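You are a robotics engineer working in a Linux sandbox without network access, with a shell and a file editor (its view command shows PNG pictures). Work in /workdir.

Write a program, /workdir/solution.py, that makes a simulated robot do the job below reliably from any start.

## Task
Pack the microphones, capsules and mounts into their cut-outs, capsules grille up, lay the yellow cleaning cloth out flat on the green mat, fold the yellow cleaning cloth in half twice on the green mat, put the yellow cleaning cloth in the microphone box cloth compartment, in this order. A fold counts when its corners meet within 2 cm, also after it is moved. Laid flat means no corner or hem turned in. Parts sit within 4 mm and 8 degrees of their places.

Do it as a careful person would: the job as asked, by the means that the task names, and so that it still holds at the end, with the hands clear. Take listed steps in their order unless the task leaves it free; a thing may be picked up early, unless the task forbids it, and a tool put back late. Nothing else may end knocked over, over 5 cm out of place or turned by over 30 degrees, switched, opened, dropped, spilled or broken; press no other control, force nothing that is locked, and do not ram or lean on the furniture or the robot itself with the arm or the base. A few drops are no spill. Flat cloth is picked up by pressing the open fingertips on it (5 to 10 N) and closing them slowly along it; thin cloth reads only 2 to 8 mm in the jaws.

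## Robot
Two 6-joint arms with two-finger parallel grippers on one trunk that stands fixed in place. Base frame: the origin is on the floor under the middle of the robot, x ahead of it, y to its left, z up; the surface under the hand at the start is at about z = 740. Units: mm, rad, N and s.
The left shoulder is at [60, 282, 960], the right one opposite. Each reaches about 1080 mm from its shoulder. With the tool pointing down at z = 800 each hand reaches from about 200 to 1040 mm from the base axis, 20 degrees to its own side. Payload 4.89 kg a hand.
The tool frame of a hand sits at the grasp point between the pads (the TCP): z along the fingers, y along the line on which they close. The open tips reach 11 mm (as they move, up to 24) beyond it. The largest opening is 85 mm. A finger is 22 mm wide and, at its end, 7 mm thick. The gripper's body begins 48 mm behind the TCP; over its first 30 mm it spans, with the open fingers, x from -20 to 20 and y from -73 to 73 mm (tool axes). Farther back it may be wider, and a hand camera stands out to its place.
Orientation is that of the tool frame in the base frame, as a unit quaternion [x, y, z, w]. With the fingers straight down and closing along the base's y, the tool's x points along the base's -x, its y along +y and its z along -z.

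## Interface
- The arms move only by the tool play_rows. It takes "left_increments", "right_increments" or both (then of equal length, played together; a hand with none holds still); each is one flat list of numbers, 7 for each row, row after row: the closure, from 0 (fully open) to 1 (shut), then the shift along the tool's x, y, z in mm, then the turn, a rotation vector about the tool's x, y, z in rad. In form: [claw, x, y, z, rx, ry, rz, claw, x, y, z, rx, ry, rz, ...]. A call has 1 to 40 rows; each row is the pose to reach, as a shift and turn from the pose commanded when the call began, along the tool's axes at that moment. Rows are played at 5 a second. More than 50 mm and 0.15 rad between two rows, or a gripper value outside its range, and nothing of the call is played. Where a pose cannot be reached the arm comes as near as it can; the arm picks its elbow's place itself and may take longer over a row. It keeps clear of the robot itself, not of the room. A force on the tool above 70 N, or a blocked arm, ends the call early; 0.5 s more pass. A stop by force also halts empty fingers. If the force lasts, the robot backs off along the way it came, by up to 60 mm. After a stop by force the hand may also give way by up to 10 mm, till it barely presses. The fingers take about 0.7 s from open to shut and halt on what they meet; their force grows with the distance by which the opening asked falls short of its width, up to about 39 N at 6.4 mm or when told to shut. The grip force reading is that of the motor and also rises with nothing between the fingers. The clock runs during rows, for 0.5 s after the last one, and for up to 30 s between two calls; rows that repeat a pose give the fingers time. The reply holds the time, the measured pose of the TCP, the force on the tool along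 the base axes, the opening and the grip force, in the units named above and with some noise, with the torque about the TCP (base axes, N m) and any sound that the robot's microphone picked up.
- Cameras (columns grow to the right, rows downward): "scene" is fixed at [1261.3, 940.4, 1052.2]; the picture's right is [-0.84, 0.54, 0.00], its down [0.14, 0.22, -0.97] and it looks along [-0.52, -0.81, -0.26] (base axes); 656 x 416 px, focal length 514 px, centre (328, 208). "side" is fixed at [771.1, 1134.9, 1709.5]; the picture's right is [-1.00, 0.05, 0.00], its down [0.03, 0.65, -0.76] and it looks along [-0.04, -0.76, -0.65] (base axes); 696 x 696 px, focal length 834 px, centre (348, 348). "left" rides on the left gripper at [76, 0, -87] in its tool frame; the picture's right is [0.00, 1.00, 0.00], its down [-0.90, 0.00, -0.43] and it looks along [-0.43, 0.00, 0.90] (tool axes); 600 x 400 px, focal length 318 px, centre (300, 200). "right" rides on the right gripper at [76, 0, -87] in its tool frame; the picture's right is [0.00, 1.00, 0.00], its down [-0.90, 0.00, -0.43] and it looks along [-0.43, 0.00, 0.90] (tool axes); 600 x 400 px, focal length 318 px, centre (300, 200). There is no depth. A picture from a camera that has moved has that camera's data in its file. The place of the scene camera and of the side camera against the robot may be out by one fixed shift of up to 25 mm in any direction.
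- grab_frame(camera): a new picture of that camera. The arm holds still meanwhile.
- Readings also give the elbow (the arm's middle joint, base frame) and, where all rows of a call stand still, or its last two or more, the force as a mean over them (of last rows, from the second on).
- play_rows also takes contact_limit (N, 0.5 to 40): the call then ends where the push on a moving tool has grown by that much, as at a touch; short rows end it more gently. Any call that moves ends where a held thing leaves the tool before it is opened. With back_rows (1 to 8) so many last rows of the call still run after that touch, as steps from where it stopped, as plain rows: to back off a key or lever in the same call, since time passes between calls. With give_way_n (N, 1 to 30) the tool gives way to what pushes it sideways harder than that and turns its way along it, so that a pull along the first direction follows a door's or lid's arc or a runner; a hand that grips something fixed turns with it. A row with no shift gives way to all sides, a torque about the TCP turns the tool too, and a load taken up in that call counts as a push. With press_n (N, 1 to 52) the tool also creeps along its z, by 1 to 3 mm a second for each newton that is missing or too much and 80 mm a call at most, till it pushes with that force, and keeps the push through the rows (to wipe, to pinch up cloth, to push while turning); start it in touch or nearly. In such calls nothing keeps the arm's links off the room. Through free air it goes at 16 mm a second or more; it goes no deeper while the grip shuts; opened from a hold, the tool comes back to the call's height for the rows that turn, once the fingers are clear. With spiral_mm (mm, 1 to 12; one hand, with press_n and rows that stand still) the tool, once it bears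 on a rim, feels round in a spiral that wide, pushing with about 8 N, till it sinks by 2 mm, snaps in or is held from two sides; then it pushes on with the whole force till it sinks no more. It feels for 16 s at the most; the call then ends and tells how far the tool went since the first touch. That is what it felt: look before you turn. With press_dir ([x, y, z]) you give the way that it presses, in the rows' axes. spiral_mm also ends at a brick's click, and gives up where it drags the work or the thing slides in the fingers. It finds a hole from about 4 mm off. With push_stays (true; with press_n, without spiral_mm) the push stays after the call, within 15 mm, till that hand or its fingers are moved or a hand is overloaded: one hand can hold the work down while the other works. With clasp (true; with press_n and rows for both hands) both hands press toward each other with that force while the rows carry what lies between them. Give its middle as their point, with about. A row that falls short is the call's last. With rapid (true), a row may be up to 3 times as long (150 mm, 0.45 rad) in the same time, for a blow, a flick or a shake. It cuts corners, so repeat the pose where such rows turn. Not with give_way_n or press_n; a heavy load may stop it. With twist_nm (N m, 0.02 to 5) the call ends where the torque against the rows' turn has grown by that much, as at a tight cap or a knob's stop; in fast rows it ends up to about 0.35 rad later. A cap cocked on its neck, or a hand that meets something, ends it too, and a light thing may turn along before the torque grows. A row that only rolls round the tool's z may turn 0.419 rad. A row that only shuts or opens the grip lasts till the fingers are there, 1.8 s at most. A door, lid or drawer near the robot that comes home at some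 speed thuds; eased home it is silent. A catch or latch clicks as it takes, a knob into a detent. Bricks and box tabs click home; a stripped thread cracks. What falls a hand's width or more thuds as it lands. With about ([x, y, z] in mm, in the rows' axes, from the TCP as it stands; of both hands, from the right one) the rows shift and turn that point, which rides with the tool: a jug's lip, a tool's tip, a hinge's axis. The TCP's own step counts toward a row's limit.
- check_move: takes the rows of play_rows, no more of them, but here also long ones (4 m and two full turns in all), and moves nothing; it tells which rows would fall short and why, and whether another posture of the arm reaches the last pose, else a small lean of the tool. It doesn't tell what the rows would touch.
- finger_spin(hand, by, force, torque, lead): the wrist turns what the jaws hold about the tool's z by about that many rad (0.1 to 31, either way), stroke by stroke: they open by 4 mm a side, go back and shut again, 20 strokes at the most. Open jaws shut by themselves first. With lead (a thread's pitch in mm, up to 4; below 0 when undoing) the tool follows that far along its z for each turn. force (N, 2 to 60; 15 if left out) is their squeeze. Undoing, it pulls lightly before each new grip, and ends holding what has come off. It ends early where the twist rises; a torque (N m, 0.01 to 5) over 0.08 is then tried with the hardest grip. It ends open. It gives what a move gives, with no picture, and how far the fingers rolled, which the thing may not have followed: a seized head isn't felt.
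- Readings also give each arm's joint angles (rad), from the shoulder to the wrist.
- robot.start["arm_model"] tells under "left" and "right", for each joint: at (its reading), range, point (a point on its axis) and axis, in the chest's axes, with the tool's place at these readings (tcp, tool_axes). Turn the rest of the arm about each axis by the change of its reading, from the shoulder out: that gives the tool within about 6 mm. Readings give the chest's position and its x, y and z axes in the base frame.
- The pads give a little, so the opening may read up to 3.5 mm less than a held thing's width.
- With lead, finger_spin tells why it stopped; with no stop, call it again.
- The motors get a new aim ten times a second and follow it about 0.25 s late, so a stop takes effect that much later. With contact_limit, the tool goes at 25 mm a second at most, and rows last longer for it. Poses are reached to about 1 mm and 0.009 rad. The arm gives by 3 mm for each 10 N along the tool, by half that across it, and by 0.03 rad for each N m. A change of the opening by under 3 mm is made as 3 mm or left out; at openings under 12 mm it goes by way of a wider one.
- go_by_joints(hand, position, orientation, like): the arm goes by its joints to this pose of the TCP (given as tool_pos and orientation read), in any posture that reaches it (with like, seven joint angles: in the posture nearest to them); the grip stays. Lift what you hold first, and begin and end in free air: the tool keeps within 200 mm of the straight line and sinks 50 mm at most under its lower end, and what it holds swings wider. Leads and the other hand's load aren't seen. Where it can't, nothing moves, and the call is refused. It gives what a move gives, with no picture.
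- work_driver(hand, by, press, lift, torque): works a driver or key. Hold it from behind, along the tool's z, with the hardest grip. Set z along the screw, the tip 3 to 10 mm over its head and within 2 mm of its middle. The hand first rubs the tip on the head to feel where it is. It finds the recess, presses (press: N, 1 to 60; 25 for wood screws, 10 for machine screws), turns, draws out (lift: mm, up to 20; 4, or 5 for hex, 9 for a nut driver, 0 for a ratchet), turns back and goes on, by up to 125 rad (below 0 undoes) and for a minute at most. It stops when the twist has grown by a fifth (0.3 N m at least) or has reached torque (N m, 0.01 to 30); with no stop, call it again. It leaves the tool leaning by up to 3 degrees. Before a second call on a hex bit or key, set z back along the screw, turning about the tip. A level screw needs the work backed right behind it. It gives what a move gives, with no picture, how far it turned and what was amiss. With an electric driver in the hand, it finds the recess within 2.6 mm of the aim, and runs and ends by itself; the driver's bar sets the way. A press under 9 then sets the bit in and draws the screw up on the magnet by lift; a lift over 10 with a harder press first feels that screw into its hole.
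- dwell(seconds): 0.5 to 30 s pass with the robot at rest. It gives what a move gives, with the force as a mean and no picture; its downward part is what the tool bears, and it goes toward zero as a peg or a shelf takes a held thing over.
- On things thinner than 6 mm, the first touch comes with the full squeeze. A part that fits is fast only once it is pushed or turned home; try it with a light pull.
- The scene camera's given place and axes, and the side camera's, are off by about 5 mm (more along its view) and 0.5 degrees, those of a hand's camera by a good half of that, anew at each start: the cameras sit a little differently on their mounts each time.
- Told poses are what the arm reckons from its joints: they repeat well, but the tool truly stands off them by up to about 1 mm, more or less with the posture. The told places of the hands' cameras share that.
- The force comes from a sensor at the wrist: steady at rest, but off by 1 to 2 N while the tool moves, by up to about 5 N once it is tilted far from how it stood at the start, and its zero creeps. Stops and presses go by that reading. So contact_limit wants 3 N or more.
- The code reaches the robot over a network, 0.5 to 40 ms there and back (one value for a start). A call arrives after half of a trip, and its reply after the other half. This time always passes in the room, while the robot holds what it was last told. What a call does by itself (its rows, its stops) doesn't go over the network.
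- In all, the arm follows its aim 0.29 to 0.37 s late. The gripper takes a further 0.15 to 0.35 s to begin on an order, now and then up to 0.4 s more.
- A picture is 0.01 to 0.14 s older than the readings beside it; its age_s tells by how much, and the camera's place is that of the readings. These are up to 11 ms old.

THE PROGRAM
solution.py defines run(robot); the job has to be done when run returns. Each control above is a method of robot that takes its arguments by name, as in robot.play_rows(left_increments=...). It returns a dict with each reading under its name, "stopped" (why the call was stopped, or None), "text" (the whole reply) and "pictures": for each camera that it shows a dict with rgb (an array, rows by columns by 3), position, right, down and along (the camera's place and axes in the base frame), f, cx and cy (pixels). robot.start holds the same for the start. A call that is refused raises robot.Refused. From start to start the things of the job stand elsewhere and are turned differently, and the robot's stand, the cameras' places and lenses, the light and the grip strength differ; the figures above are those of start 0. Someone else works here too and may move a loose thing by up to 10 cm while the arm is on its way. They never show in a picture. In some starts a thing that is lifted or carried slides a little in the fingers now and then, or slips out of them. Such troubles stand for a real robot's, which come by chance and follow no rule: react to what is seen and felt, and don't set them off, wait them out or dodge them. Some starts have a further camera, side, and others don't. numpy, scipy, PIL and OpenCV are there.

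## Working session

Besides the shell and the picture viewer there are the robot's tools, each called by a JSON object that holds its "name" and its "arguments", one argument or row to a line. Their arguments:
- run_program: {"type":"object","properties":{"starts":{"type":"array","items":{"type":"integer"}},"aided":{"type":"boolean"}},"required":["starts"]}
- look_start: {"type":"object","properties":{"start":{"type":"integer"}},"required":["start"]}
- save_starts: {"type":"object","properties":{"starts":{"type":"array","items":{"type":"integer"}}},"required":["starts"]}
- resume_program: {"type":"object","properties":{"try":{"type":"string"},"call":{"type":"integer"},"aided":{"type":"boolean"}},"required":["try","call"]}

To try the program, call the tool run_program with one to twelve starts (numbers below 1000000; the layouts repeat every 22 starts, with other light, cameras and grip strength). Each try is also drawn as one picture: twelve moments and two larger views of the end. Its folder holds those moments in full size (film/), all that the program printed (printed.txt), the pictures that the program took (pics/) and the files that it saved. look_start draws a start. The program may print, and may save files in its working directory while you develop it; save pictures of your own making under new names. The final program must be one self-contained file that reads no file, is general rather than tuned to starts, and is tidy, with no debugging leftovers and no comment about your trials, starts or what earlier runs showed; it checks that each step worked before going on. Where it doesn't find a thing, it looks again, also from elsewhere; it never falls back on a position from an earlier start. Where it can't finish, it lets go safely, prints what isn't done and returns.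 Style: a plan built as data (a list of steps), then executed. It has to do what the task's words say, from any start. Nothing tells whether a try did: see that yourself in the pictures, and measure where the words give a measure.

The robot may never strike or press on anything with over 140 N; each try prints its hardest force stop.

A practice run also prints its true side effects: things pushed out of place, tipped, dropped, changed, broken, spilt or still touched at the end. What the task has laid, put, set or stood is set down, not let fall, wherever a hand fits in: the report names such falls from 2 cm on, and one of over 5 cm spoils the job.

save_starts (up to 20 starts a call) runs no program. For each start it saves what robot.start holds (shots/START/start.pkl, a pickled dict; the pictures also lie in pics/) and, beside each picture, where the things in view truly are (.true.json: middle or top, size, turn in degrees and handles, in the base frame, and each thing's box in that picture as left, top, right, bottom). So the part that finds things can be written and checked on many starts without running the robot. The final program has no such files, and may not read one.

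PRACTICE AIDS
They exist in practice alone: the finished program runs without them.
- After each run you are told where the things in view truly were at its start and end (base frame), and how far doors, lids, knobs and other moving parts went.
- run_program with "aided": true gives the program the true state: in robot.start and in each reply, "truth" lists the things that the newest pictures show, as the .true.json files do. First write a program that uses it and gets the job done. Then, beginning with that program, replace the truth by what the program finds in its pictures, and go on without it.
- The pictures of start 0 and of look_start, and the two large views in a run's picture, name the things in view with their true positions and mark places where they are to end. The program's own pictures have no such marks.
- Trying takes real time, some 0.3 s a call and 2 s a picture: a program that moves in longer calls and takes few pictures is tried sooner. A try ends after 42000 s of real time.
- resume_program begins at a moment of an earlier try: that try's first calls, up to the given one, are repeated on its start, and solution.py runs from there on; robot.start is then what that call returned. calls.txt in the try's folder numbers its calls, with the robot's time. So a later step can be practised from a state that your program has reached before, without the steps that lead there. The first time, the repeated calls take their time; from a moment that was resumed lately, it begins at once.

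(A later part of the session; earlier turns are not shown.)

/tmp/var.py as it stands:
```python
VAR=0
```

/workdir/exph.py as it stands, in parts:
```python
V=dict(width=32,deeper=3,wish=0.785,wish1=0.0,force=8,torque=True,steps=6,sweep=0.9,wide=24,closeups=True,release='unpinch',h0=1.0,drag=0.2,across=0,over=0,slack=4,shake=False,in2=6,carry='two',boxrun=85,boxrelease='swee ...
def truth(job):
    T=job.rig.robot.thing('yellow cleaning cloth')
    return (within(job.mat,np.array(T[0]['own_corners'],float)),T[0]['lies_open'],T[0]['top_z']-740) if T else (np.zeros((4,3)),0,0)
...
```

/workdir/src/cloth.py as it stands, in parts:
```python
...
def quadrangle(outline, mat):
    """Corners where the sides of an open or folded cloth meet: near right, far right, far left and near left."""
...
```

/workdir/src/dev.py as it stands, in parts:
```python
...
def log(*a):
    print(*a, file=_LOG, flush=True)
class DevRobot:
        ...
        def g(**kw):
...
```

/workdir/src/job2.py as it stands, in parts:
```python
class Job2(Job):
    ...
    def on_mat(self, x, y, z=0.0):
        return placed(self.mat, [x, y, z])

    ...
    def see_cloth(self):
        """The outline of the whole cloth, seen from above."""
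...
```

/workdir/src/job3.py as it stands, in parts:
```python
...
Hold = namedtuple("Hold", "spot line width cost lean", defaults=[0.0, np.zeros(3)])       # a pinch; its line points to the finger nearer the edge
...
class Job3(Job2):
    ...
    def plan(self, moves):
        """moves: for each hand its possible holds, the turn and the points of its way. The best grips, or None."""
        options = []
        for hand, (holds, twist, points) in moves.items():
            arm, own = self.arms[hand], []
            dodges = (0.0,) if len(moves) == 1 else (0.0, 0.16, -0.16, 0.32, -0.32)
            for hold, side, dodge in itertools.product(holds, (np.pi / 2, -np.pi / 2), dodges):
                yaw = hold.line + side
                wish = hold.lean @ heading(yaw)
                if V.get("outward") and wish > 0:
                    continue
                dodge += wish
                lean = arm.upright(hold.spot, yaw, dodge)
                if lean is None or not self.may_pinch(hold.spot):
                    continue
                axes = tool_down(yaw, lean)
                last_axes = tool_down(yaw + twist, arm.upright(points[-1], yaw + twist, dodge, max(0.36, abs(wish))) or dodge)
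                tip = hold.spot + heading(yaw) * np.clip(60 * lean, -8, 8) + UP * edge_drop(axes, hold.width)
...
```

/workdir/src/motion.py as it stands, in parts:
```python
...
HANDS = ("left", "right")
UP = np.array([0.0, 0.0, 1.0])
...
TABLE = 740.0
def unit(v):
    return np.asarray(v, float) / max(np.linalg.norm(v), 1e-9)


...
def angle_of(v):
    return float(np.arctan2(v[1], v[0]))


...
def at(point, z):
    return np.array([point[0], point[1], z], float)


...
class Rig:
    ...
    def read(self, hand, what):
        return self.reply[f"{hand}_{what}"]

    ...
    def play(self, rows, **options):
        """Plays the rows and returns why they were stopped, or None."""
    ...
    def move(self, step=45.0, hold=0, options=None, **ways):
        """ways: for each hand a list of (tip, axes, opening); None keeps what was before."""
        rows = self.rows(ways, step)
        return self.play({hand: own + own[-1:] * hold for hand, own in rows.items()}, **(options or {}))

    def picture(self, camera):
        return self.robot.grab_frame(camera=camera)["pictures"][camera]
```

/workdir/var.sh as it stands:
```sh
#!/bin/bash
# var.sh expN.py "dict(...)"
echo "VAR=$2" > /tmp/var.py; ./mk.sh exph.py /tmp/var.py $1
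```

```bash
cd /workdir; cat src/motion.py src/dev.py; cat fake5.py t18.py
```

```text
import itertools
from collections import namedtuple

import cv2
import numpy as np
from scipy import ndimage, optimize
from scipy.spatial.transform import Rotation

HANDS = ("left", "right")
UP = np.array([0.0, 0.0, 1.0])
TIP = 24.0            # the shut fingertips end this far beyond the TCP
FULL_OPEN = 85.0
TABLE = 740.0


def unit(v):
    return np.asarray(v, float) / max(np.linalg.norm(v), 1e-9)


def heading(angle):
    return np.array([np.cos(angle), np.sin(angle), 0.0])


def angle_of(v):
    return float(np.arctan2(v[1], v[0]))


def wrap(angle, period=2 * np.pi):
    return (angle + period / 2) % period - period / 2


def at(point, z):
    return np.array([point[0], point[1], z], float)


def turn(vector):
    return Rotation.from_rotvec(vector).as_matrix()


def tool_down(yaw, lean=0.0):
    """Tool axes with the camera looking toward `yaw`, the fingers leaning that way by `lean`."""
    return turn(UP * yaw) @ turn([0.0, -lean, 0.0]) @ np.diag([-1.0, 1.0, -1.0])


class Arm:
    """Geometry of one arm and the pose and opening that it was last told."""
    LONGEST, SHORTEST, ROLL = 806.0, 170.0, 2.9

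    def __init__(self, name, start):
        self.name = name
        points = np.array(start["arm_model"][name]["point"], float)
        self.base = points[0] + np.array(start["chest position"], float)
        self.offset = 135.0 * np.sign(points[0][1])
        self.opening = FULL_OPEN
        self.sync(start)

    def sync(self, reply):
        self.axes = Rotation.from_quat(reply[self.name + "_orientation"]).as_matrix()
        self.tip = np.array(reply[self.name + "_tool_pos"], float) + TIP * self.axes[:, 2]

    def bearing(self, point):
        return angle_of(point - self.base)

    def posture(self, tip, axes):
        """Distance from the shoulder to the wrist, and the roll of the last joint."""
        wrist = tip - (242.0 + TIP) * axes[:, 2] - self.base
        radius = max(np.hypot(wrist[0], wrist[1]), abs(self.offset))
        ahead = heading(angle_of(wrist) + np.arcsin(self.offset / radius))
        link = unit(np.cross(axes[:, 2], np.cross(UP, ahead)))
        wrist = wrist - 100.0 * link
        roll = np.arctan2(link @ axes[:, 1] * -1.0, -link @ axes[:, 0])
        span = np.hypot(wrist @ ahead, wrist[2])
        return (span if wrist @ ahead > 0 else 0.0), roll

    def reaches(self, tip, axes, margin=0.0):
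        span, roll = self.posture(tip, axes)
        return self.SHORTEST + margin <= span <= self.LONGEST - margin and abs(roll) <= self.ROLL

    def stretched(self, tip, axes):
        """The axes, leaned along the arm by as little as brings the tip within reach."""
        span = self.posture(tip, axes)[0]
        if self.SHORTEST <= span <= self.LONGEST:
            return axes
        hinge = np.cross(heading(self.bearing(tip)), UP) * (1.0 if span > self.LONGEST else -1.0)
        best, least = axes, np.inf
        for lean in np.arange(0.01, 1.0, 0.01):
            leaned = turn(hinge * lean) @ axes
            if leaned[2, 2] > -0.55:
                break
            span = self.posture(tip, leaned)[0]
            miss = max(span - self.LONGEST, self.SHORTEST - span)
            if miss < least:
                best, least = leaned, miss
            if miss <= 0:
                break
        return best

    def upright(self, point, yaw, wish=0.0, most=0.5):
        """The lean about the closing line, as near to the wish as may be, that reaches down to this point; or None."""
        for lean in sorted(np.arange(-most, most + 0.01, 0.02), key=lambda lean: abs(lean - wish)):
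            if all(self.reaches(point + UP * rise, tool_down(yaw, lean), 3.0) for rise in (0, 30)):
                return lean
        return None

    def body(self, tip, axes):
        """Balls (x, y, z, radius) that stand for the fingers, the camera, the wrist and the forearm."""
        balls = [np.r_[tip - back * axes[:, 2], radius] for back, radius in ((15, 25), (70, 45), (130, 50), (200, 50), (270, 55))]
        balls.append(np.r_[tip + axes @ [76.0, 0.0, -87.0 - TIP], 30.0])
        wrist = balls[4][:3]
        return np.array(balls + [np.r_[at(wrist + share * (self.base - wrist), wrist[2]), 55.0] for share in (0.15, 0.3, 0.5)])

    def spelled(self, tip, axes):
        """A pose as tip, lean and yaw; between two of them the roll goes the way round that the last joint allows."""
        lean = unit(np.cross(-UP, axes[:, 2])) * np.arccos(np.clip(-axes[2, 2], -1.0, 1.0))
        free = self.bearing(tip) + wrap(self.posture(tip, axes)[1])
        return np.r_[tip, lean, free + wrap(angle_of(-(turn(-lean) @ axes)[:, 0]) - free)]


class Halt(Exception):
    """A step cannot go on."""


class Rig:
    """Moves the fingertips of one or both hands through waypoints in the base frame."""

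    def __init__(self, robot):
        self.robot = robot
        self.reply = robot.start
        self.arms = {name: Arm(name, robot.start) for name in HANDS}
        for name, arm in self.arms.items():
            if self.read(name, "opening") < FULL_OPEN - 3:
                arm.opening = max(0.0, self.read(name, "opening") - 8.0 * (self.read(name, "grip_force") > 4))

    def read(self, hand, what):
        return self.reply[f"{hand}_{what}"]

    def apart(self, rows):
        """Whether the two arms keep clear of each other in all these poses (tip, axes)."""
        for left, right in zip(rows["left"], rows["right"]):
            one, other = self.arms["left"].body(*left[:2])[:, None], self.arms["right"].body(*right[:2])
            if (np.linalg.norm(one[..., :3] - other[:, :3], axis=2) - one[..., 3] - other[:, 3]).min() < 4.0:
                return False
        return True

    def rows(self, ways, step):
        """Rows (tip, axes, opening) for each hand; the hands pass their waypoints together."""
        last = {hand: (self.arms[hand].tip, self.arms[hand].axes, self.arms[hand].opening) for hand in ways}
        rows = {hand: [last[hand]] for hand in ways}
        for index in range(max(map(len, ways.values()))):
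            ends = {}
            for hand, way in ways.items():
                given = tuple(way[min(index, len(way) - 1)]) + (None, None)
                goal = tuple(old if new is None else new for old, new in zip(last[hand], given))
                ends[hand] = [np.r_[self.arms[hand].spelled(*pose[:2]), pose[2]] for pose in (last[hand], goal)]
                last[hand] = goal
            count = max(max(np.linalg.norm((end - start)[:3]) / step, np.linalg.norm((end - start)[3:7]) / 0.14, 1.0)
                        for start, end in ends.values())
            for share in np.linspace(0.0, 1.0, int(np.ceil(count - 1e-6)) + 1)[1:]:
                goals = {}
                for hand, (start, end) in ends.items():
                    mix = start + share * (end - start)
                    goals[hand] = mix[:3], self.arms[hand].stretched(mix[:3], turn(mix[3:6]) @ tool_down(mix[6])), mix[7]
                self.extend(rows, goals)
        return {hand: own[1:] for hand, own in rows.items()}

    @staticmethod
    def extend(rows, goals):
        """Adds each hand's goal to its rows, in as many steps as the robot needs."""
        starts = {hand: rows[hand][-1] for hand in goals}
        spins = {hand: Rotation.from_matrix(goals[hand][1] @ starts[hand][1].T).as_rotvec() for hand in goals}
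        count = int(max(max((np.linalg.norm(goals[hand][0] - starts[hand][0]) + TIP * np.linalg.norm(spin)) / 49.5,
                            np.linalg.norm(spin) / 0.148) for hand, spin in spins.items())) + 1
        for share in np.arange(1, count + 1) / count:
            for hand, (tip, axes, opening) in starts.items():
                rows[hand].append((tip + share * (goals[hand][0] - tip), turn(share * spins[hand]) @ axes,
                                   opening + share * (goals[hand][2] - opening)))

    def play(self, rows, **options):
        """Plays the rows and returns why they were stopped, or None."""
        for first in range(0, max(map(len, rows.values())), 40):
            increments = {}
            for hand, own in rows.items():
                arm, flat = self.arms[hand], []
                for tip, axes, opening in own[first:first + 40]:
                    flat.append(np.clip(1.0 - opening / FULL_OPEN, 0.0, 1.0))
                    flat.extend(arm.axes.T @ (tip - arm.tip - TIP * (axes[:, 2] - arm.axes[:, 2])))
                    flat.extend(Rotation.from_matrix(arm.axes.T @ axes).as_rotvec())
                increments[hand + "_increments"] = [float(value) for value in flat]
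            self.reply = self.robot.play_rows(**increments, **options)
            stopped = self.reply["stopped"]
            for hand, own in rows.items():
                arm = self.arms[hand]
                arm.tip, arm.axes, arm.opening = own[first:first + 40][-1]
                miss = np.linalg.norm(arm.tip - TIP * arm.axes[:, 2] - self.read(hand, "tool_pos"))
                if miss > 15.0 and not stopped:
                    stopped = f"the {hand} hand fell short"
            if stopped or "press_n" in options:
                for hand in rows:
                    self.arms[hand].sync(self.reply)
            if stopped:
                return stopped
        return None

    def move(self, step=45.0, hold=0, options=None, **ways):
        """ways: for each hand a list of (tip, axes, opening); None keeps what was before."""
        rows = self.rows(ways, step)
        return self.play({hand: own + own[-1:] * hold for hand, own in rows.items()}, **(options or {}))

    def picture(self, camera):
        return self.robot.grab_frame(camera=camera)["pictures"][camera]


import pickle, time, io
np.set_printoptions(precision=1, suppress=True, linewidth=200, legacy='1.25')
_T0 = time.time()
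_LOG = open("log.txt", "w")
def log(*a):
    print(*a, file=_LOG, flush=True)
class DevRobot:
    def __init__(s, robot):
        s.r = robot; s.start = dict(robot.start); s.start.setdefault('arm_model', {'left': {'point': [[60, 420, 0]]}, 'right': {'point': [[60, -420, 0]]}}); s.Refused = robot.Refused; s.n = 0; s.truth = robot.start.get("truth"); s.t = 0; s.last = robot.start; s.calls = 0
    def __getattr__(s, name):
        f = getattr(s.r, name)
        def g(**kw):
            r = f(**kw); s.calls += 1
            if r.get("truth"): s.truth = r["truth"]
            if "time" in r:
                s.t = r["time"]; s.last = r
                hs = [h for h in HANDS if h + "_increments" in kw]
                log(f"  #{s.calls} t={s.t} n={max([len(kw[h+'_increments'])//7 for h in hs] or [0])}", *[f"{h[0]} {r[h+'_tool_pos']} F{r[h+'_force']} o{r[h+'_opening']} g{r[h+'_grip_force']}" for h in hs], *([r["stopped"][:150]] if r["stopped"] else []), *[f"{k}: {v}" for k, v in r.items() if "sound" in k or "short" in k or "heard" in k])
            if name == "grab_frame":
                s.n += 1
                p = r["pictures"][kw["camera"]]
                d = {k: v for k, v in p.items() if k != "rgb"}
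                d.update(png=cv2.imencode(".png", p["rgb"])[1], truth=r.get("truth"), reading={k: v for k, v in s.last.items() if k not in ("pictures", "text", "truth")}, call=s.calls)
                pickle.dump(d, open(f"p{s.n:03d}_{kw['camera']}.pkl", "wb"))
                c = s.thing("yellow cleaning cloth")
                log(f"  #{s.calls} pic p{s.n:03d} {kw['camera']}", *([np.array(c[0]["own_corners"]).astype(int).tolist(), c[0]["lies_open"], c[0]["top_z"]] if c and r.get("truth") else []))
            return r
        return g
    def thing(s, name):
        return [x for x in (s.truth or []) if x["name"] == name]
from fake2 import *
f=Fake2(int(sys.argv[1])); os.makedirs('/tmp/f',exist_ok=True); os.chdir('/tmp/f'); os.environ['W']='2.9'
f.poly=square(-168,-200,300,150); pr=f.play_rows; f.play_rows=lambda **kw: dict(pr(**kw),stopped=None,left_force=[0,0,8],right_force=[0,0,8],left_grip_force=20,right_grip_force=20)
G={}; exec(compile(open('/workdir/solution.py').read(),'/workdir/solution.py','exec'),G); J=G['Job3']
J.track_box=lambda j,p:True; h=J.halve
def h2(j,*a): r=h(j,*a); f.poly=square(-88,-198,148,150); return r
J.halve=h2
G['run'](f); print('ok',f.t); os.system('grep -v "^  #" log.txt | cut -c1-150| tail -12')
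from st import *
ims=[];labs=[]
for f in sorted(glob.glob(sys.argv[1]+'/p*.pkl'))[1:]:
    d=load(f); ims.append(cv2.resize(d['rgb'][150:350,190:410],None,fx=2,fy=2,interpolation=cv2.INTER_CUBIC) if 'scene' not in f else d['rgb'][60:260,220:440]); labs.append(f.split('/')[-1])
mont(ims,'v/a.jpg',4,480,labs)
```

```bash
cd /workdir; cat src/cloth.py src/job2.py
```

```text
# ---------------------------------------------------------------- the mat and the cloth

MAT_HALF = (185.0, 200.0)         # the mat's x points away from the robot, its y to the left
SIDE = 292.0                      # of the square cloth


def find_mat(picture, around):
    """Pose of the mat and the share of its edge that the picture confirms."""
    def pattern(x, y):
        beyond = np.maximum(abs(x) - MAT_HALF[0], abs(y) - MAT_HALF[1])
        return [(beyond < 0) - 3.0 * ((beyond > 0) & (beyond < 30)), -3.0 * (beyond < 0)]

    pose = match(picture, around, 250, 0.0, ("green", "wood"), pattern)
    if pose is None:
        return None, 0.0
    outline = np.array(rectangle((0, 0), MAT_HALF, 10, 20, (0, 0), "red"))
    fits = [fit_outline([picture], outline, pose + [0, 0, yaw], (12, 6, 3))[:2] for yaw in (0, np.pi / 2)]
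    pose, share = max(fits, key=lambda fit: fit[1])
    return pose + [0, 0, np.pi * (heading(pose[2]) @ at(pose, 0) < 0)], share


def yellow_area(picture, around, half=450.0, height=1.0):
    """The outline of the largest yellow area as points 1 mm apart, and whether all of it is in sight."""
    chart = Chart(picture, np.r_[around[:2], 0.0], half, height, half / 450.0)
    found = blobs(ndimage.binary_opening(chart.shows("yellow"), iterations=2), 1500)
    ground = chart.shows("green") | chart.shows("wood")
    if not found or not ground.any():
        return None, False
    red, green, blue = np.moveaxis(chart.hue, 2, 0)
    pale = chart.seen & (green - blue > np.median((green - blue)[ground]) + 0.05) & (red - green < 0.8 * (green - blue))
    pale = ndimage.binary_closing(pale & ndimage.binary_dilation(found[0], iterations=40), iterations=2)
    mask = blobs(pale | found[0], 1)[0]
    contour = max(cv2.findContours(mask.astype(np.uint8), cv2.RETR_EXTERNAL, cv2.CHAIN_APPROX_NONE)[0], key=len)
    points = chart.point(ndimage.gaussian_filter1d(contour[::-1, 0].astype(float), 1.0, axis=0, mode="wrap"))
    way = np.r_[0, np.cumsum(np.linalg.norm(np.diff(points, axis=0), axis=1))]
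    points = np.stack([np.interp(np.arange(way[-1]), way, axis) for axis in points.T], 1)
    return points, not (mask & ~ndimage.binary_erosion(chart.seen, iterations=3)).any()


def bare_table(picture, mat, box):
    """A chart round the mat, and its cells on which nothing but the box stands."""
    chart = Chart(picture, mat, 760.0, 0.0, 2.0)
    wood, light, warmth = chart.shows("wood"), chart.rgb.sum(2), cv2.blur(chart.hue[..., 0] - chart.hue[..., 2], (3, 3))
    beside = wood & (clearance(chart.points, box, BOX_HALF) < 100)
    bare = wood & (light > 0.5 * np.median(light[beside])) & (warmth > 0.7 * np.median(warmth[beside]))
    bare |= clearance(chart.points, mat, MAT_HALF) < 8
    solid = placed(box, [(x * BOX_HALF[0], y * BOX_HALF[1], z) for x in (-1, 1) for y in (-1, 1) for z in (0, RIM + 8)])
    hull = cv2.convexHull(chart.cell(on_level(picture, project(picture, solid), TABLE)).round().astype(np.int32))
    hidden = cv2.fillConvexPoly(np.zeros(bare.shape, np.uint8), hull, 1)
    return chart, bare & ~chart.shows("yellow") | ndimage.binary_dilation(hidden, iterations=4)


Corner = namedtuple("Corner", "point out angle gap hems lengths")


def straight_run(points):
    """A point on, the direction of and the length of the straight line with which these points begin."""
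    best = None
    for count in range(20, len(points), 4):
        part = points[5:count]
        middle = part.mean(0)
        along = np.linalg.svd(part - middle, full_matrices=False)[2][0]
        if best and abs((part - middle) @ np.cross(UP, along)).max() > 1.5 + 0.012 * count:
            break
        if count <= 40:
            line = middle, along * np.sign(along @ (part[-1] - part[0]))
        best = (*line, float(count))
    return best


def corners_of(outline):
    """The outline's tips; `gap` tells by how much a tip falls short of the point where its two sides meet."""
    before, after = np.roll(outline, 16, 0) - outline, np.roll(outline, -16, 0) - outline
    bend = np.pi - np.arctan2(np.cross(after, before)[:, 2], (after * before).sum(1)) % (2 * np.pi)
    corners = []
    for index in np.flatnonzero((bend > 0.6) & (bend == ndimage.maximum_filter1d(bend, 25, mode="wrap"))):
        ahead = np.roll(outline, -index, 0)
        (first, one, long_one), (second, other, long_other) = (straight_run(way[:330]) for way in (ahead, ahead[::-1]))
        meet = first + one * np.cross(second - first, other)[2] / max(np.cross(one, other)[2], 0.2)
        out = unit(np.cross(other - one, UP)) * -1.0
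        gap = (meet - ahead[0]) @ out
        point = meet if np.linalg.norm(meet - ahead[0]) < 5 else ahead[0]
        corners.append(Corner(point, out, np.arccos(np.clip(one @ other, -1, 1)), gap, (one, other), (long_one, long_other)))
    return corners


def edge_point(path, distance, sense):
    """The first point of the outline, walked in this sense, that lies so far from its beginning, as a tip that is no corner."""
    index = int(np.argmax(np.linalg.norm(path - path[0], axis=1) > distance))
    along = sense * unit(path[(index + 15) % len(path)] - path[index - 15])
    return Corner(path[index], np.cross(along, UP), np.pi, 0.0, (along, -along), (0.0, 0.0))


def trueness(corner):
    """From 0 to 1: how much the tip looks like a corner of the cloth itself."""
    square = np.exp(-((corner.angle - np.pi / 2) / 0.3) ** 2)
    sharp = np.exp(-(max(corner.gap - 2.0, 0.0) / 3.0) ** 2)
    return square * sharp * np.sqrt(np.minimum(corner.lengths, 80).sum() / 160)


def area_of(outline):
    return abs(np.cross(outline - outline[0], np.roll(outline, 1, 0) - outline[0])[:, 2].sum()) / 2


def quadrangle(outline, mat):
    """Corners where the sides of an open or folded cloth meet: near right, far right, far left and near left."""
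    flat = within(mat, outline)[:, :2]
    rough = cv2.boxPoints(cv2.minAreaRect(np.float32(flat)))
    rough = rough[np.argsort([angle_of(point - rough.mean(0)) for point in rough])]
    lines = []
    for start, end in zip(np.roll(rough, 1, 0), rough):
        length = np.linalg.norm(end - start)
        along, off = ((flat - start) @ axis for axis in (unit(end - start), unit(end - start)[::-1] * [-1, 1]))
        near = flat[(abs(along - length / 2) < length / 2 - 15) & (abs(off) < 45)]
        dx, dy, x, y = cv2.fitLine(np.float32(near if len(near) > 10 else [start, end]), cv2.DIST_HUBER, 1.5, 0.01, 0.01).ravel()
        lines.append(np.cross([x, y, 1.0], [x + dx, y + dy, 1.0]))
    meets = np.cross(lines, np.roll(lines, -1, 0))
    points = placed(mat, np.c_[meets[:, :2] / meets[:, 2:], np.zeros(4)])
    corners = []
    for point, *others in zip(points, np.roll(points, -1, 0), np.roll(points, 1, 0)):
        hems = [unit(other - point) for other in others]
        out = -unit(hems[0] + hems[1])
        corners.append(Corner(point, out, np.arccos(hems[0] @ hems[1]), -((outline - point) @ out).max(),
                              hems, [np.linalg.norm(other - point) for other in others]))
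    return corners


class Job2(Job):
    mat = None
    cloth = None
    home = None

    def on_mat(self, x, y, z=0.0):
        return placed(self.mat, [x, y, z])

    def locate_mat(self):
        for picture in self.scan():
            chart = Chart(picture, np.array([650.0, 0, 0]), 700.0, 0.0, 5.0)
            for green in blobs(chart.shows("green"), 400)[:1]:
                around = chart.points[green].mean(0)
                mat, share = find_mat(self.look("left", around, 560), around)
                log("mat", mat, share)
                if share > 0.45:
                    self.mat = mat
                    return
        raise Halt("the mat is not to be seen")

    # ------------------------------------------------------------ moving the box

    def parking(self):
        """The nearest pose for the box, over bare table, that leaves the mat free and the compartment within reach."""
        bare = False
        for y in (-500, -230):
            picture = self.look("right", self.on_mat(100, y), 520, self.mat[2] + np.pi / 2)
            chart, seen = bare_table(picture, self.mat, self.box)
            bare = bare | seen
        room = chart.scale * ndimage.distance_transform_edt(~ndimage.binary_propagation(
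            ndimage.binary_opening(~bare, np.ones((2, 1))) | ndimage.binary_opening(~bare, np.ones((1, 2))), mask=~bare))
        rim = np.c_[np.array(rectangle((0, 0), BOX_HALF, 0, 25, (0, 0), "red"))[:, :2], np.zeros(44)]
        shifts = np.array([self.on_mat(x, y) - self.on_mat(0, 0) for x in range(-300, 451, 15) for y in range(-330, 100, 15)])
        best, least = None, np.inf
        for twist in np.radians(np.arange(-60, 61, 10)):
            def swept(points, share):
                return placed(self.box + [0, 0, share * twist], points) + share * shifts[:, None]

            cost = np.linalg.norm(shifts, axis=1) + 200 * abs(twist)
            for share in (0.25, 0.5, 0.75, 1.0):
                cells = chart.cell(swept(rim, share))
                cost += 20 * np.maximum(14 * min(1, 2 * share) - sample(room.astype(np.float32), cells), 0).sum(1)
            x, y, _ = np.moveaxis(within(self.mat, swept(rim, 1.0)), 2, 0)
            cost += 10 * np.maximum(np.minimum(y + 238, 250 - x), 0).max(1)
            middle = swept([[0, COMPARTMENT, 0]], 1.0)[:, 0, :2]
            cost += 3 * sum(np.maximum(np.linalg.norm(middle - arm.base[:2], axis=1) - 820, 0) for arm in self.arms.values())
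            if cost.min() < least:
                best, least = self.box + np.r_[shifts[cost.argmin(), :2], twist], cost.min()
        log("parking", within(self.mat, at(best, 0))[:2], (best - self.box)[:2], np.degrees(best[2] - self.box[2]), least)
        return best

    def shift_box(self, goal, tolerance):
        """Slides the box by its divider to this pose."""
        for attempt in range(5):
            self.inspect(attempt)
            goal = np.r_[goal[:2], self.box[2] + wrap(goal[2] - self.box[2])]
            miss = np.linalg.norm((goal - self.box)[:2]) + 150 * abs(goal[2] - self.box[2])
            log("box miss", miss)
            if miss < tolerance:
                return

            def pose(box, side, lean):
                return placed(box, [0, DIVIDER, FOAM + 2.5 + 11 * abs(np.sin(lean))]), tool_down(box[2] + side, lean)

            choices = []
            for hand, arm in self.arms.items():
                for side in (0, np.pi):
                    for lean in np.arange(-0.5, 0.51, 0.05):
                        poses = [pose(self.box + share * (goal - self.box), side, lean) for share in (0, 0.33, 0.67, 1)]
                        rolls = np.array([arm.posture(*each)[1] for each in poses])
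                        if np.ptp(rolls) < 2.5 and all(arm.reaches(tip + UP * rise, axes, 6) for tip, axes in poses for rise in (0, 55)):
                            choices.append((6 * abs(lean) + 0.1 * abs(rolls).max() + 0.8 * (hand not in self.errors), hand, side, lean))
            if not choices:
                break
            _, hand, side, lean = min(choices)
            tip, axes = pose(self.box, side, lean)
            self.go(hand, at(tip, TABLE + HOVER), axes)
            if hand in self.errors and not self.track_box(self.picture(hand)):
                continue
            tip, axes = pose(self.box, side, lean)
            self.must(self.rig.move(step=10, hold=1, **{hand: [(at(tip, TABLE + 48), axes, 24.0)]}))
            if not self.rig.move(options={"contact_limit": 5}, **{hand: [(tip,)]}):
                self.rig.move(**{hand: [(None, None, 0.0)]})
                if 1.0 < self.rig.read(hand, "opening") < 8.0:
                    self.rig.move(step=12, hold=1, **{hand: [pose(goal, side, lean)]})
                    self.box = goal
            self.let_go(hand, 24.0)
        raise Halt("the box does not come to its place")

    # ------------------------------------------------------------ taking and laying the cloth

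    def see_cloth(self):
        """The outline of the whole cloth, seen from above."""
        around = self.on_mat(0, 100) if self.cloth is None else self.cloth
        for attempt in range(6):
            yaw = self.mat[2] + (0.0, 0.7, -0.5)[attempt % 3]
            picture = self.look("left", around - 25 * heading(yaw), 540 + 25 * attempt, yaw)
            outline, whole = yellow_area(picture, around)
            if outline is None:
                around = self.on_mat(*[(0, 300), (200, 0), (-100, -200)][attempt % 3])
                continue
            self.cloth = (outline.min(0) + outline.max(0)) / 2
            if whole and np.linalg.norm(self.cloth - around) < 120:
                return outline
            around = self.cloth
        raise Halt("the cloth is not to be seen")
```

```bash
cd /workdir; sed -i 's/if V.get("outward") and wish > 0:/if V.get("outward") and hand == "left" and wish > 0:/' src/job3.py; ./var.sh exp19.py "0"; python3 fake5.py 1
```

```text
ok 19.0
```

{"name": "resume_program", "arguments": {
  "try": "018_start1",
  "call": 174,
  "aided": true
}}

```text
start 1: the program ran to its end; ended at 372 s after 23 calls; force stops 0; side effects: mic cloth is still touched; picture: runs/028_start1/film.png
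truly, at the start (base frame, mm): microphone box middle [725.0, 58.0, 754.0], turned -124.0 degrees; pencil microphone middle [788.0, 46.0, 758.0], turned -30.0 degrees; microphone capsule middle [730.0, -39.0, 762.0], turned 56.0 degrees; swivel mount middle [762.0, 100.0, 764.0], turned -38.0 degrees; pencil microphone middle [830.0, 9.0, 758.0], turned -37.0 degrees; microphone capsule middle [778.0, -71.0, 762.0], turned 56.0 degrees; swivel mount middle [715.0, 29.0, 764.0], turned -31.0 degrees; yellow cleaning cloth middle [1033.0, 603.0, 757.0], its own corners [[1017.0, 489.0, 741.0], [1040.0, 585.0, 740.0], [1072.0, 719.0, 743.0], [953.0, 560.0, 742.0]], 29% lying open; green mat top [845.0, 350.0, 740.0], turned -135.0 degrees; microphone box cloth compartment top [777.0, 23.0, 748.0], turned -124.0 degrees; red jack plug middle [661.0, -234.0, 747.0], turned -135.0 degrees; blue jack plug middle [637.0, -258.0, 747.0], turned -135.0 degrees; red jack plug middle [687.0, -209.0, 747.0], turned -135.0 degrees; blue jack plug middle [612.0, -284.0, 747.0], turned -135.0 degrees; red jack lead middle [592.0, -140.0, 743.0]; blue jack lead middle [543.0, -189.0, 743.0]
truly, at the end (base frame, mm): microphone box middle [607.0, 68.0, 754.0], turned -134.0 degrees; pencil microphone middle [546.0, 190.0, 758.0], turned -44.0 degrees; microphone capsule middle [483.0, 124.0, 762.0], turned 44.0 degrees; swivel mount middle [492.0, 52.0, 764.0], turned -135.0 degrees; pencil microphone middle [583.0, 155.0, 759.0], turned -44.0 degrees; microphone capsule middle [518.0, 89.0, 762.0], turned 43.0 degrees; swivel mount middle [448.0, 94.0, 764.0], turned -135.0 degrees; yellow cleaning cloth middle [718.0, 255.0, 821.0], its own corners [[724.0, 267.0, 741.0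], [708.0, 314.0, 745.0], [699.0, 313.0, 741.0], [723.0, 276.0, 741.0]], 11% lying open; green mat top [845.0, 350.0, 740.0], turned -135.0 degrees; microphone box cloth compartment top [653.0, 24.0, 748.0], turned -134.0 degrees; red jack lead middle [592.0, -140.0, 743.0]
```

```bash
cd /workdir; cut -c1-230 runs/028_start1/log.txt; python3 t18.py runs/028_start1
```

```text
  #1 t=344.1 n=4 l [733.9, 291.1, 1186.6] F[0.0, -0.5, 0.1] o85.1 g0.1
  #2 pic p001 left [[897, 218, 755], [696, 425, 748], [688, 429, 741], [895, 219, 747]] 0.52 755.0
  #3 t=349.0 n=20 l [791.5, 320.1, 768.8] F[0.2, -0.5, 0.3] o44.5 g0.1 r [699.2, 231.6, 769.2] F[0.0, -0.6, -0.2] o44.5 g0.0
  #4 t=350.7 n=5 l [791.3, 319.4, 765.6] F[-1.0, 0.9, 7.7] o44.8 g1.2 r [700.8, 232.7, 764.1] F[-0.5, -1.2, 7.5] o44.8 g1.5
  #5 t=352.6 n=3 l [790.9, 320.0, 767.0] F[-0.8, 0.9, 6.4] o31.7 g1.2 r [702.1, 232.4, 765.8] F[2.7, -1.1, 8.4] o31.7 g1.6
  #6 pic p002 left [[895, 220, 755], [701, 419, 749], [691, 425, 741], [893, 221, 748]] 0.49 755.0
  #7 t=354.5 n=3 l [791.2, 319.8, 767.8] F[-2.0, 0.7, 8.8] o18.2 g1.5 r [701.9, 232.3, 766.7] F[2.4, -1.3, 7.5] o18.2 g1.0
  #8 pic p003 left [[891, 221, 753], [707, 414, 749], [696, 421, 741], [888, 221, 748]] 0.48 760.0
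  #9 t=356.4 n=3 l [791.2, 319.6, 768.0] F[-0.2, 0.8, 6.2] o11.2 g1.3 r [701.4, 232.3, 766.7] F[1.8, -1.2, 7.5] o11.5 g1.7
  #10 pic p004 left [[887, 223, 753], [708, 411, 748], [699, 418, 741], [885, 222, 749]] 0.47 760.0
  #11 t=358.3 n=3 l [791.2, 319.4, 768.1] F[-0.6, 0.7, 6.4] o7.7 g2.5 r [700.7, 232.5, 766.8] F[1.7, -1.3, 7.6] o7.7 g2.2
  #12 pic p005 left [[885, 223, 753], [708, 408, 748], [701, 415, 741], [883, 222, 749]] 0.46 762.0
  #13 t=360.6 n=3 l [791.2, 319.7, 767.6] F[-0.8, 0.3, 4.0] o3.2 g21.9 r [701.2, 232.6, 766.6] F[0.8, -0.8, 7.2] o3.2 g12.9
  #14 pic p006 left [[882, 224, 752], [702, 404, 748], [695, 410, 741], [880, 223, 748]] 0.44 762.0
  #15 t=362.4 n=3 l [790.9, 319.5, 781.2] F[0.1, -0.3, -0.3] o4.5 g0.0 r [700.2, 232.5, 778.0] F[0.2, -0.9, -0.6] o3.2 g12.9 stopped in row 3 (left hand): the held thing left the tool; the commanded pose is now the measured one
  #16 pic p007 left [[882, 225, 752], [702, 406, 747], [696, 413, 741], [881, 224, 747]] 0.44 772.0
  #17 t=363.9 n=4 l [790.5, 319.5, 826.5] F[-0.1, 0.0, -0.5] o4.8 g0.0 r [699.8, 232.4, 822.4] F[-0.3, -1.2, -0.6] o3.2 g12.5
  #18 pic p008 left [[865, 238, 752], [711, 392, 748], [705, 399, 741], [864, 237, 748]] 0.38 812.0
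  #19 t=370.0 n=3 l [790.5, 319.5, 826.5] F[0.0, -0.2, -0.4] o0.0 g27.3 r [699.8, 232.4, 822.3] F[0.0, -0.7, -0.5] o3.2 g12.9
  #20 pic p009 left [[865, 238, 752], [711, 392, 748], [705, 399, 741], [864, 237, 748]] 0.38 812.0
  #21 t=371.7 n=5 l [790.6, 319.7, 926.3] F[-0.1, -0.2, -0.2] o0.0 g27.1 r [699.9, 232.3, 923.1] F[0.3, -0.1, -1.0] o3.2 g12.8
  #22 pic p010 left [[724, 267, 741], [708, 314, 745], [699, 313, 741], [723, 276, 741]] 0.11 912.0
  #23 pic p011 scene [[724, 267, 741], [708, 314, 745], [699, 313, 741], [723, 276, 741]] 0.11 912.0
```

View /workdir/v/a.jpg

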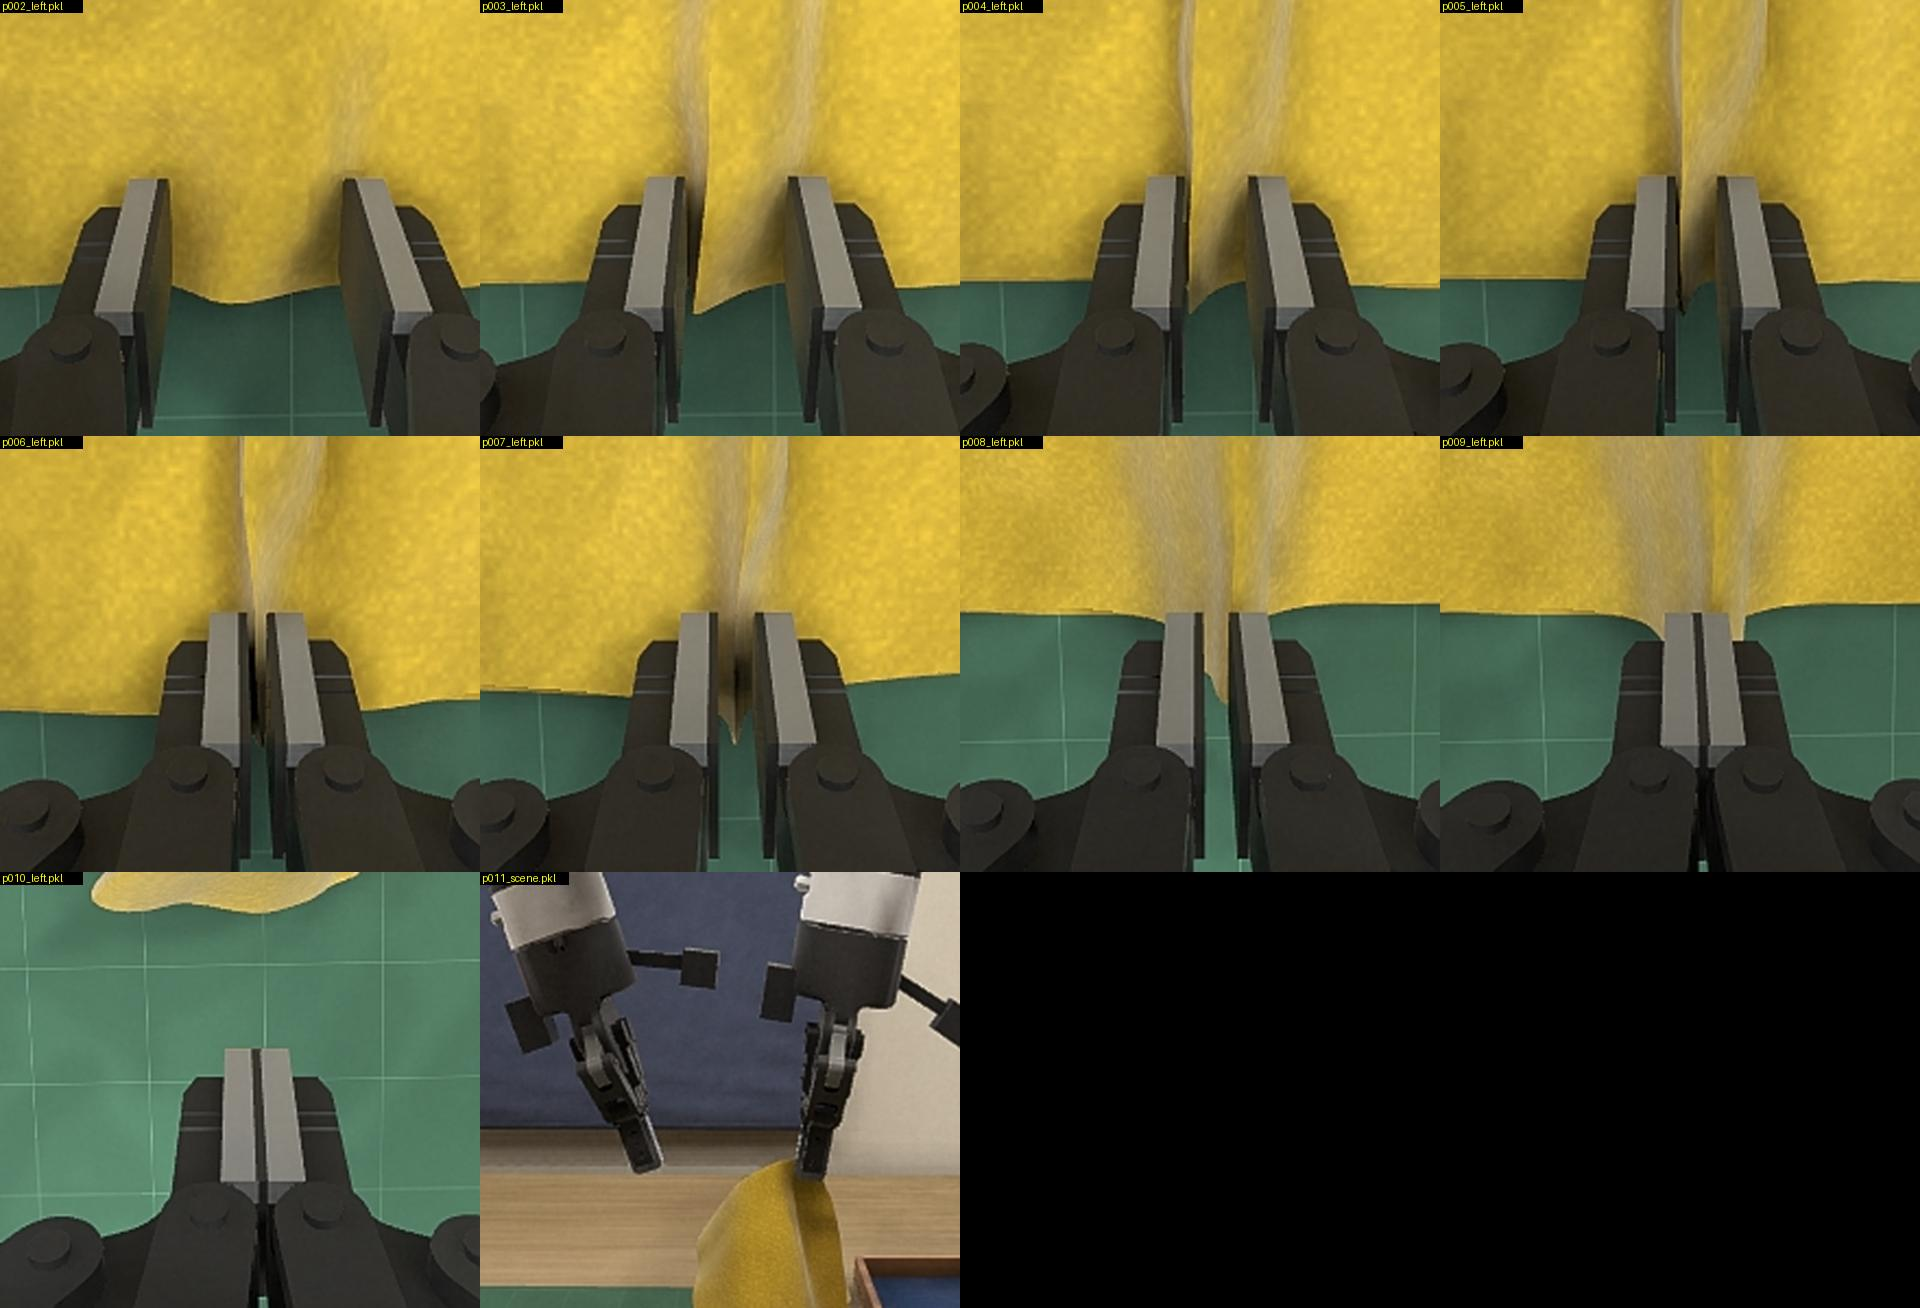

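```bash
cd /workdir
cat exp17.py; cat > exp20.py <<'E'
def main(robot):
    job=Job3(robot); job.errors['left']=np.r_[-3.3,0.2,2.5,np.radians([-0.25,0.2,0.26])]; job.mat=np.r_[846.3,348.7,np.radians(-45)]; job.box=np.r_[607,68,np.radians(-134)]
    job.cloth=job.on_mat(-20,-120); V['outward']=True
    rig=job.rig; o=job.see_cloth(); q=quadrangle(o,job.mat)
    ax=unit(q[1].point+q[2].point-q[0].point-q[3].point); ay=np.cross(UP,ax); mid=np.mean([k.point for k in q],0)
    for test in VAR:
        T=dict(x=0,w=44,F=7,lean=.16,inl=8,inr=10,calls=([38,32],[26,20],[16,12],[8,8],[0,0])); T.update(test); width=T['w']
        spots={'left':(q[2].point+q[3].point)/2-ay*T['inl']+ax*T['x'],'right':(q[0].point+q[1].point)/2+ay*T['inr']+ax*T['x']}; line=angle_of(-ax)
        grips=job.plan({h:([Hold(at(s,TABLE),line,width,0.,unit(mid+ax*T['x']-s)*T['lean'])],0.,[at(s,TABLE+20)]) for h,s in spots.items()})
        P={h:g.tip+UP*5 for h,g in grips.items()}
        rig.move(**{h:[(at(job.arms[h].tip,max(job.arms[h].tip[2],TABLE+40)),),(P[h]+UP*40,g.axes,width),(P[h]+UP*9,),(P[h],)] for h,g in grips.items()})
        rig.play({h:[(P[h],g.axes,width)]*5 for h,g in grips.items()},press_n=T['F'],push_stays=True); last=width
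        for ws in T['calls']:
            rig.play({h:[(job.arms[h].tip,g.axes,w) for w in [last]+ws] for h,g in grips.items()},press_n=T['F'],push_stays=True); last=ws[-1]
        r0={h:(rig.read(h,'opening'),rig.read(h,'grip_force')) for h in HANDS}; base={h:job.arms[h].tip.copy() for h in HANDS}
        rig.move(step=8,hold=1,**{h:[(job.arms[h].tip+UP*16,None,0.)] for h in HANDS}); rig.picture('left')
        log('RESULT',test,r0,{h:(rig.read(h,'opening'),rig.read(h,'grip_force'),round(57*np.hypot(*grips[h].axes[2,:2]))) for h in HANDS},truth(job)[0][:,:2].round().tolist())
        if test is VAR[-1]: break
        rig.move(step=8,**{h:[(base[h]+UP*2,None,0.)] for h in HANDS})
        rig.play({h:[(job.arms[h].tip,g.axes,w) for w in (0,0,8,16,24,32,40,48,48)] for h,g in grips.items()},press_n=4)
        rig.move(step=20,**{h:[(job.arms[h].tip+UP*30,None,48.)] for h in HANDS})
E
./var.sh exp20.py "[dict(x=0),dict(x=85),dict(x=-85)]"; python3 fake5.py 1
```

```text
def test(job,x,width,lean,ins,force=8,steps=8):
    rig=job.rig; o=job.see_cloth(); p=within(job.mat,o); q=quadrangle(o,job.mat)
    ax=unit(q[1].point+q[2].point-q[0].point-q[3].point); ay=np.cross(UP,ax); mid=np.mean([k.point for k in q],0)+ax*x
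    near=o[abs(abs((o-mid)@ax)-width/2-3)<6]; s=(near-mid)@ay
    spots={'left':mid+ay*(np.median(s[s>0])-ins),'right':mid+ay*(np.median(s[s<0])+ins+2)}; line=angle_of(-ax)
    grips=job.plan({h:([Hold(at(s,TABLE),line,width,0.,unit(mid-s)*lean)],0.,[at(s,TABLE+20)]) for h,s in spots.items()})
    if grips is None: return log('NOPLAN')
    c0=truth(job)[0]
    T={h:g.tip+UP*5 for h,g in grips.items()}
    rig.move(**{h:[(at(job.arms[h].tip,max(job.arms[h].tip[2],TABLE+60)),),(T[h]+UP*70,g.axes,width),(T[h]+UP*28,),(T[h]+UP*9,),(T[h],)] for h,g in grips.items()})
    rig.play({h:[(T[h],g.axes,width)]*5 for h,g in grips.items()},press_n=force,push_stays=True)
    tq={h:round(1000*float(np.array(rig.read(h,'ft_torque'))@ay)/rig.read(h,'force')[2]) for h in HANDS}
    rig.play({h:[(job.arms[h].tip-g.axes[:,2]*(shortening(width)-shortening(max(w,12))),g.axes,w) for w in [width]+list(np.linspace(width,0,steps+1)[1:])+[0.]] for h,g in grips.items()},press_n=force)
    o1=[rig.read(h,'opening') for h in HANDS]; low={h:job.arms[h].tip.copy() for h in HANDS}
    rig.move(hold=3,**{h:[(low[h]+UP*2,None,0.)] for h in HANDS}); o2=[rig.read(h,'opening') for h in HANDS]
    rig.move(step=8,hold=1,**{h:[(low[h]+UP*14,)] for h in HANDS}); o3=[rig.read(h,'opening') for h in HANDS]; rig.picture('left'); c=truth(job)[0]
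    log('TEST',x,width,lean,ins,force,'open',o1,o2,o3,'arm',tq,'moved',(c-c0)[:,0].round().tolist())
    rig.move(step=8,**{h:[(low[h]+UP*1.5,)] for h in HANDS})
    rig.play({h:[(low[h]+UP*1.5+g.axes[:,2]*shortening(max(w,12)),g.axes,w) for w in [0,0,*np.arange(10,min(width+20,86),12)]] for h,g in grips.items()},press_n=4)
    rig.move(step=20,**{h:[(job.arms[h].tip+UP*50,)] for h in HANDS})
def main(robot):
    job=Job3(robot); job.errors['left']=np.r_[-3.3,0.2,2.5,np.radians([-0.25,0.2,0.26])]; job.mat=np.r_[846.3,348.7,np.radians(-45)]; job.box=np.r_[607,68,np.radians(-134)]
    job.cloth=job.on_mat(-20,-120); log('VAR',VAR)
    for t in VAR: test(job,*t)
RESULT {'x': 0} {'left': (2.9, 20), 'right': (2.9, 20)} {'left': (2.9, 20, 18), 'right': (2.9, 20, 9)} [[21.0, 220.0], [-30.0, 304.0], [-102.0, 421.0]
RESULT {'x': 85} {'left': (2.9, 20), 'right': (2.9, 20)} {'left': (2.9, 20, 18), 'right': (2.9, 20, 9)} [[21.0, 220.0], [-30.0, 304.0], [-102.0, 421.0
RESULT {'x': -85} {'left': (2.9, 20), 'right': (2.9, 20)} {'left': (2.9, 20, 18), 'right': (2.9, 20, 9)} [[21.0, 220.0], [-30.0, 304.0], [-102.0, 421.
ok 42.900000000000006
```

{"name": "resume_program", "arguments": {
  "try": "018_start1",
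  "call": 174,
  "aided": true
}}

```text
start 1: the program ran to its end; ended at 419 s after 35 calls; force stops 0; side effects: mic cloth is still touched; picture: runs/029_start1/film.png
truly, at the start (base frame, mm): microphone box middle [725.0, 58.0, 754.0], turned -124.0 degrees; pencil microphone middle [788.0, 46.0, 758.0], turned -30.0 degrees; microphone capsule middle [730.0, -39.0, 762.0], turned 56.0 degrees; swivel mount middle [762.0, 100.0, 764.0], turned -38.0 degrees; pencil microphone middle [830.0, 9.0, 758.0], turned -37.0 degrees; microphone capsule middle [778.0, -71.0, 762.0], turned 56.0 degrees; swivel mount middle [715.0, 29.0, 764.0], turned -31.0 degrees; yellow cleaning cloth middle [1033.0, 603.0, 757.0], its own corners [[1017.0, 489.0, 741.0], [1040.0, 585.0, 740.0], [1072.0, 719.0, 743.0], [953.0, 560.0, 742.0]], 29% lying open; green mat top [845.0, 350.0, 740.0], turned -135.0 degrees; microphone box cloth compartment top [777.0, 23.0, 748.0], turned -124.0 degrees; red jack plug middle [661.0, -234.0, 747.0], turned -135.0 degrees; blue jack plug middle [637.0, -258.0, 747.0], turned -135.0 degrees; red jack plug middle [687.0, -209.0, 747.0], turned -135.0 degrees; blue jack plug middle [612.0, -284.0, 747.0], turned -135.0 degrees; red jack lead middle [592.0, -140.0, 743.0]; blue jack lead middle [543.0, -189.0, 743.0]
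truly, at the end (base frame, mm): microphone box middle [607.0, 68.0, 754.0], turned -134.0 degrees; pencil microphone middle [546.0, 190.0, 758.0], turned -44.0 degrees; microphone capsule middle [483.0, 124.0, 762.0], turned 44.0 degrees; swivel mount middle [492.0, 52.0, 764.0], turned -135.0 degrees; pencil microphone middle [583.0, 155.0, 759.0], turned -44.0 degrees; microphone capsule middle [518.0, 89.0, 762.0], turned 43.0 degrees; swivel mount middle [448.0, 94.0, 764.0], turned -135.0 degrees; yellow cleaning cloth middle [744.0, 277.0, 744.0], its own corners [[888.0, 240.0, 749.0], [682.0, 410.0, 742.0], [668.0, 416.0, 741.0], [891.0, 236.0, 743.0]], 46% lying open; green mat top [845.0, 350.0, 740.0], turned -135.0 degrees; microphone box cloth compartment top [653.0, 24.0, 748.0], turned -134.0 degrees; red jack lead middle [592.0, -140.0, 743.0]
```

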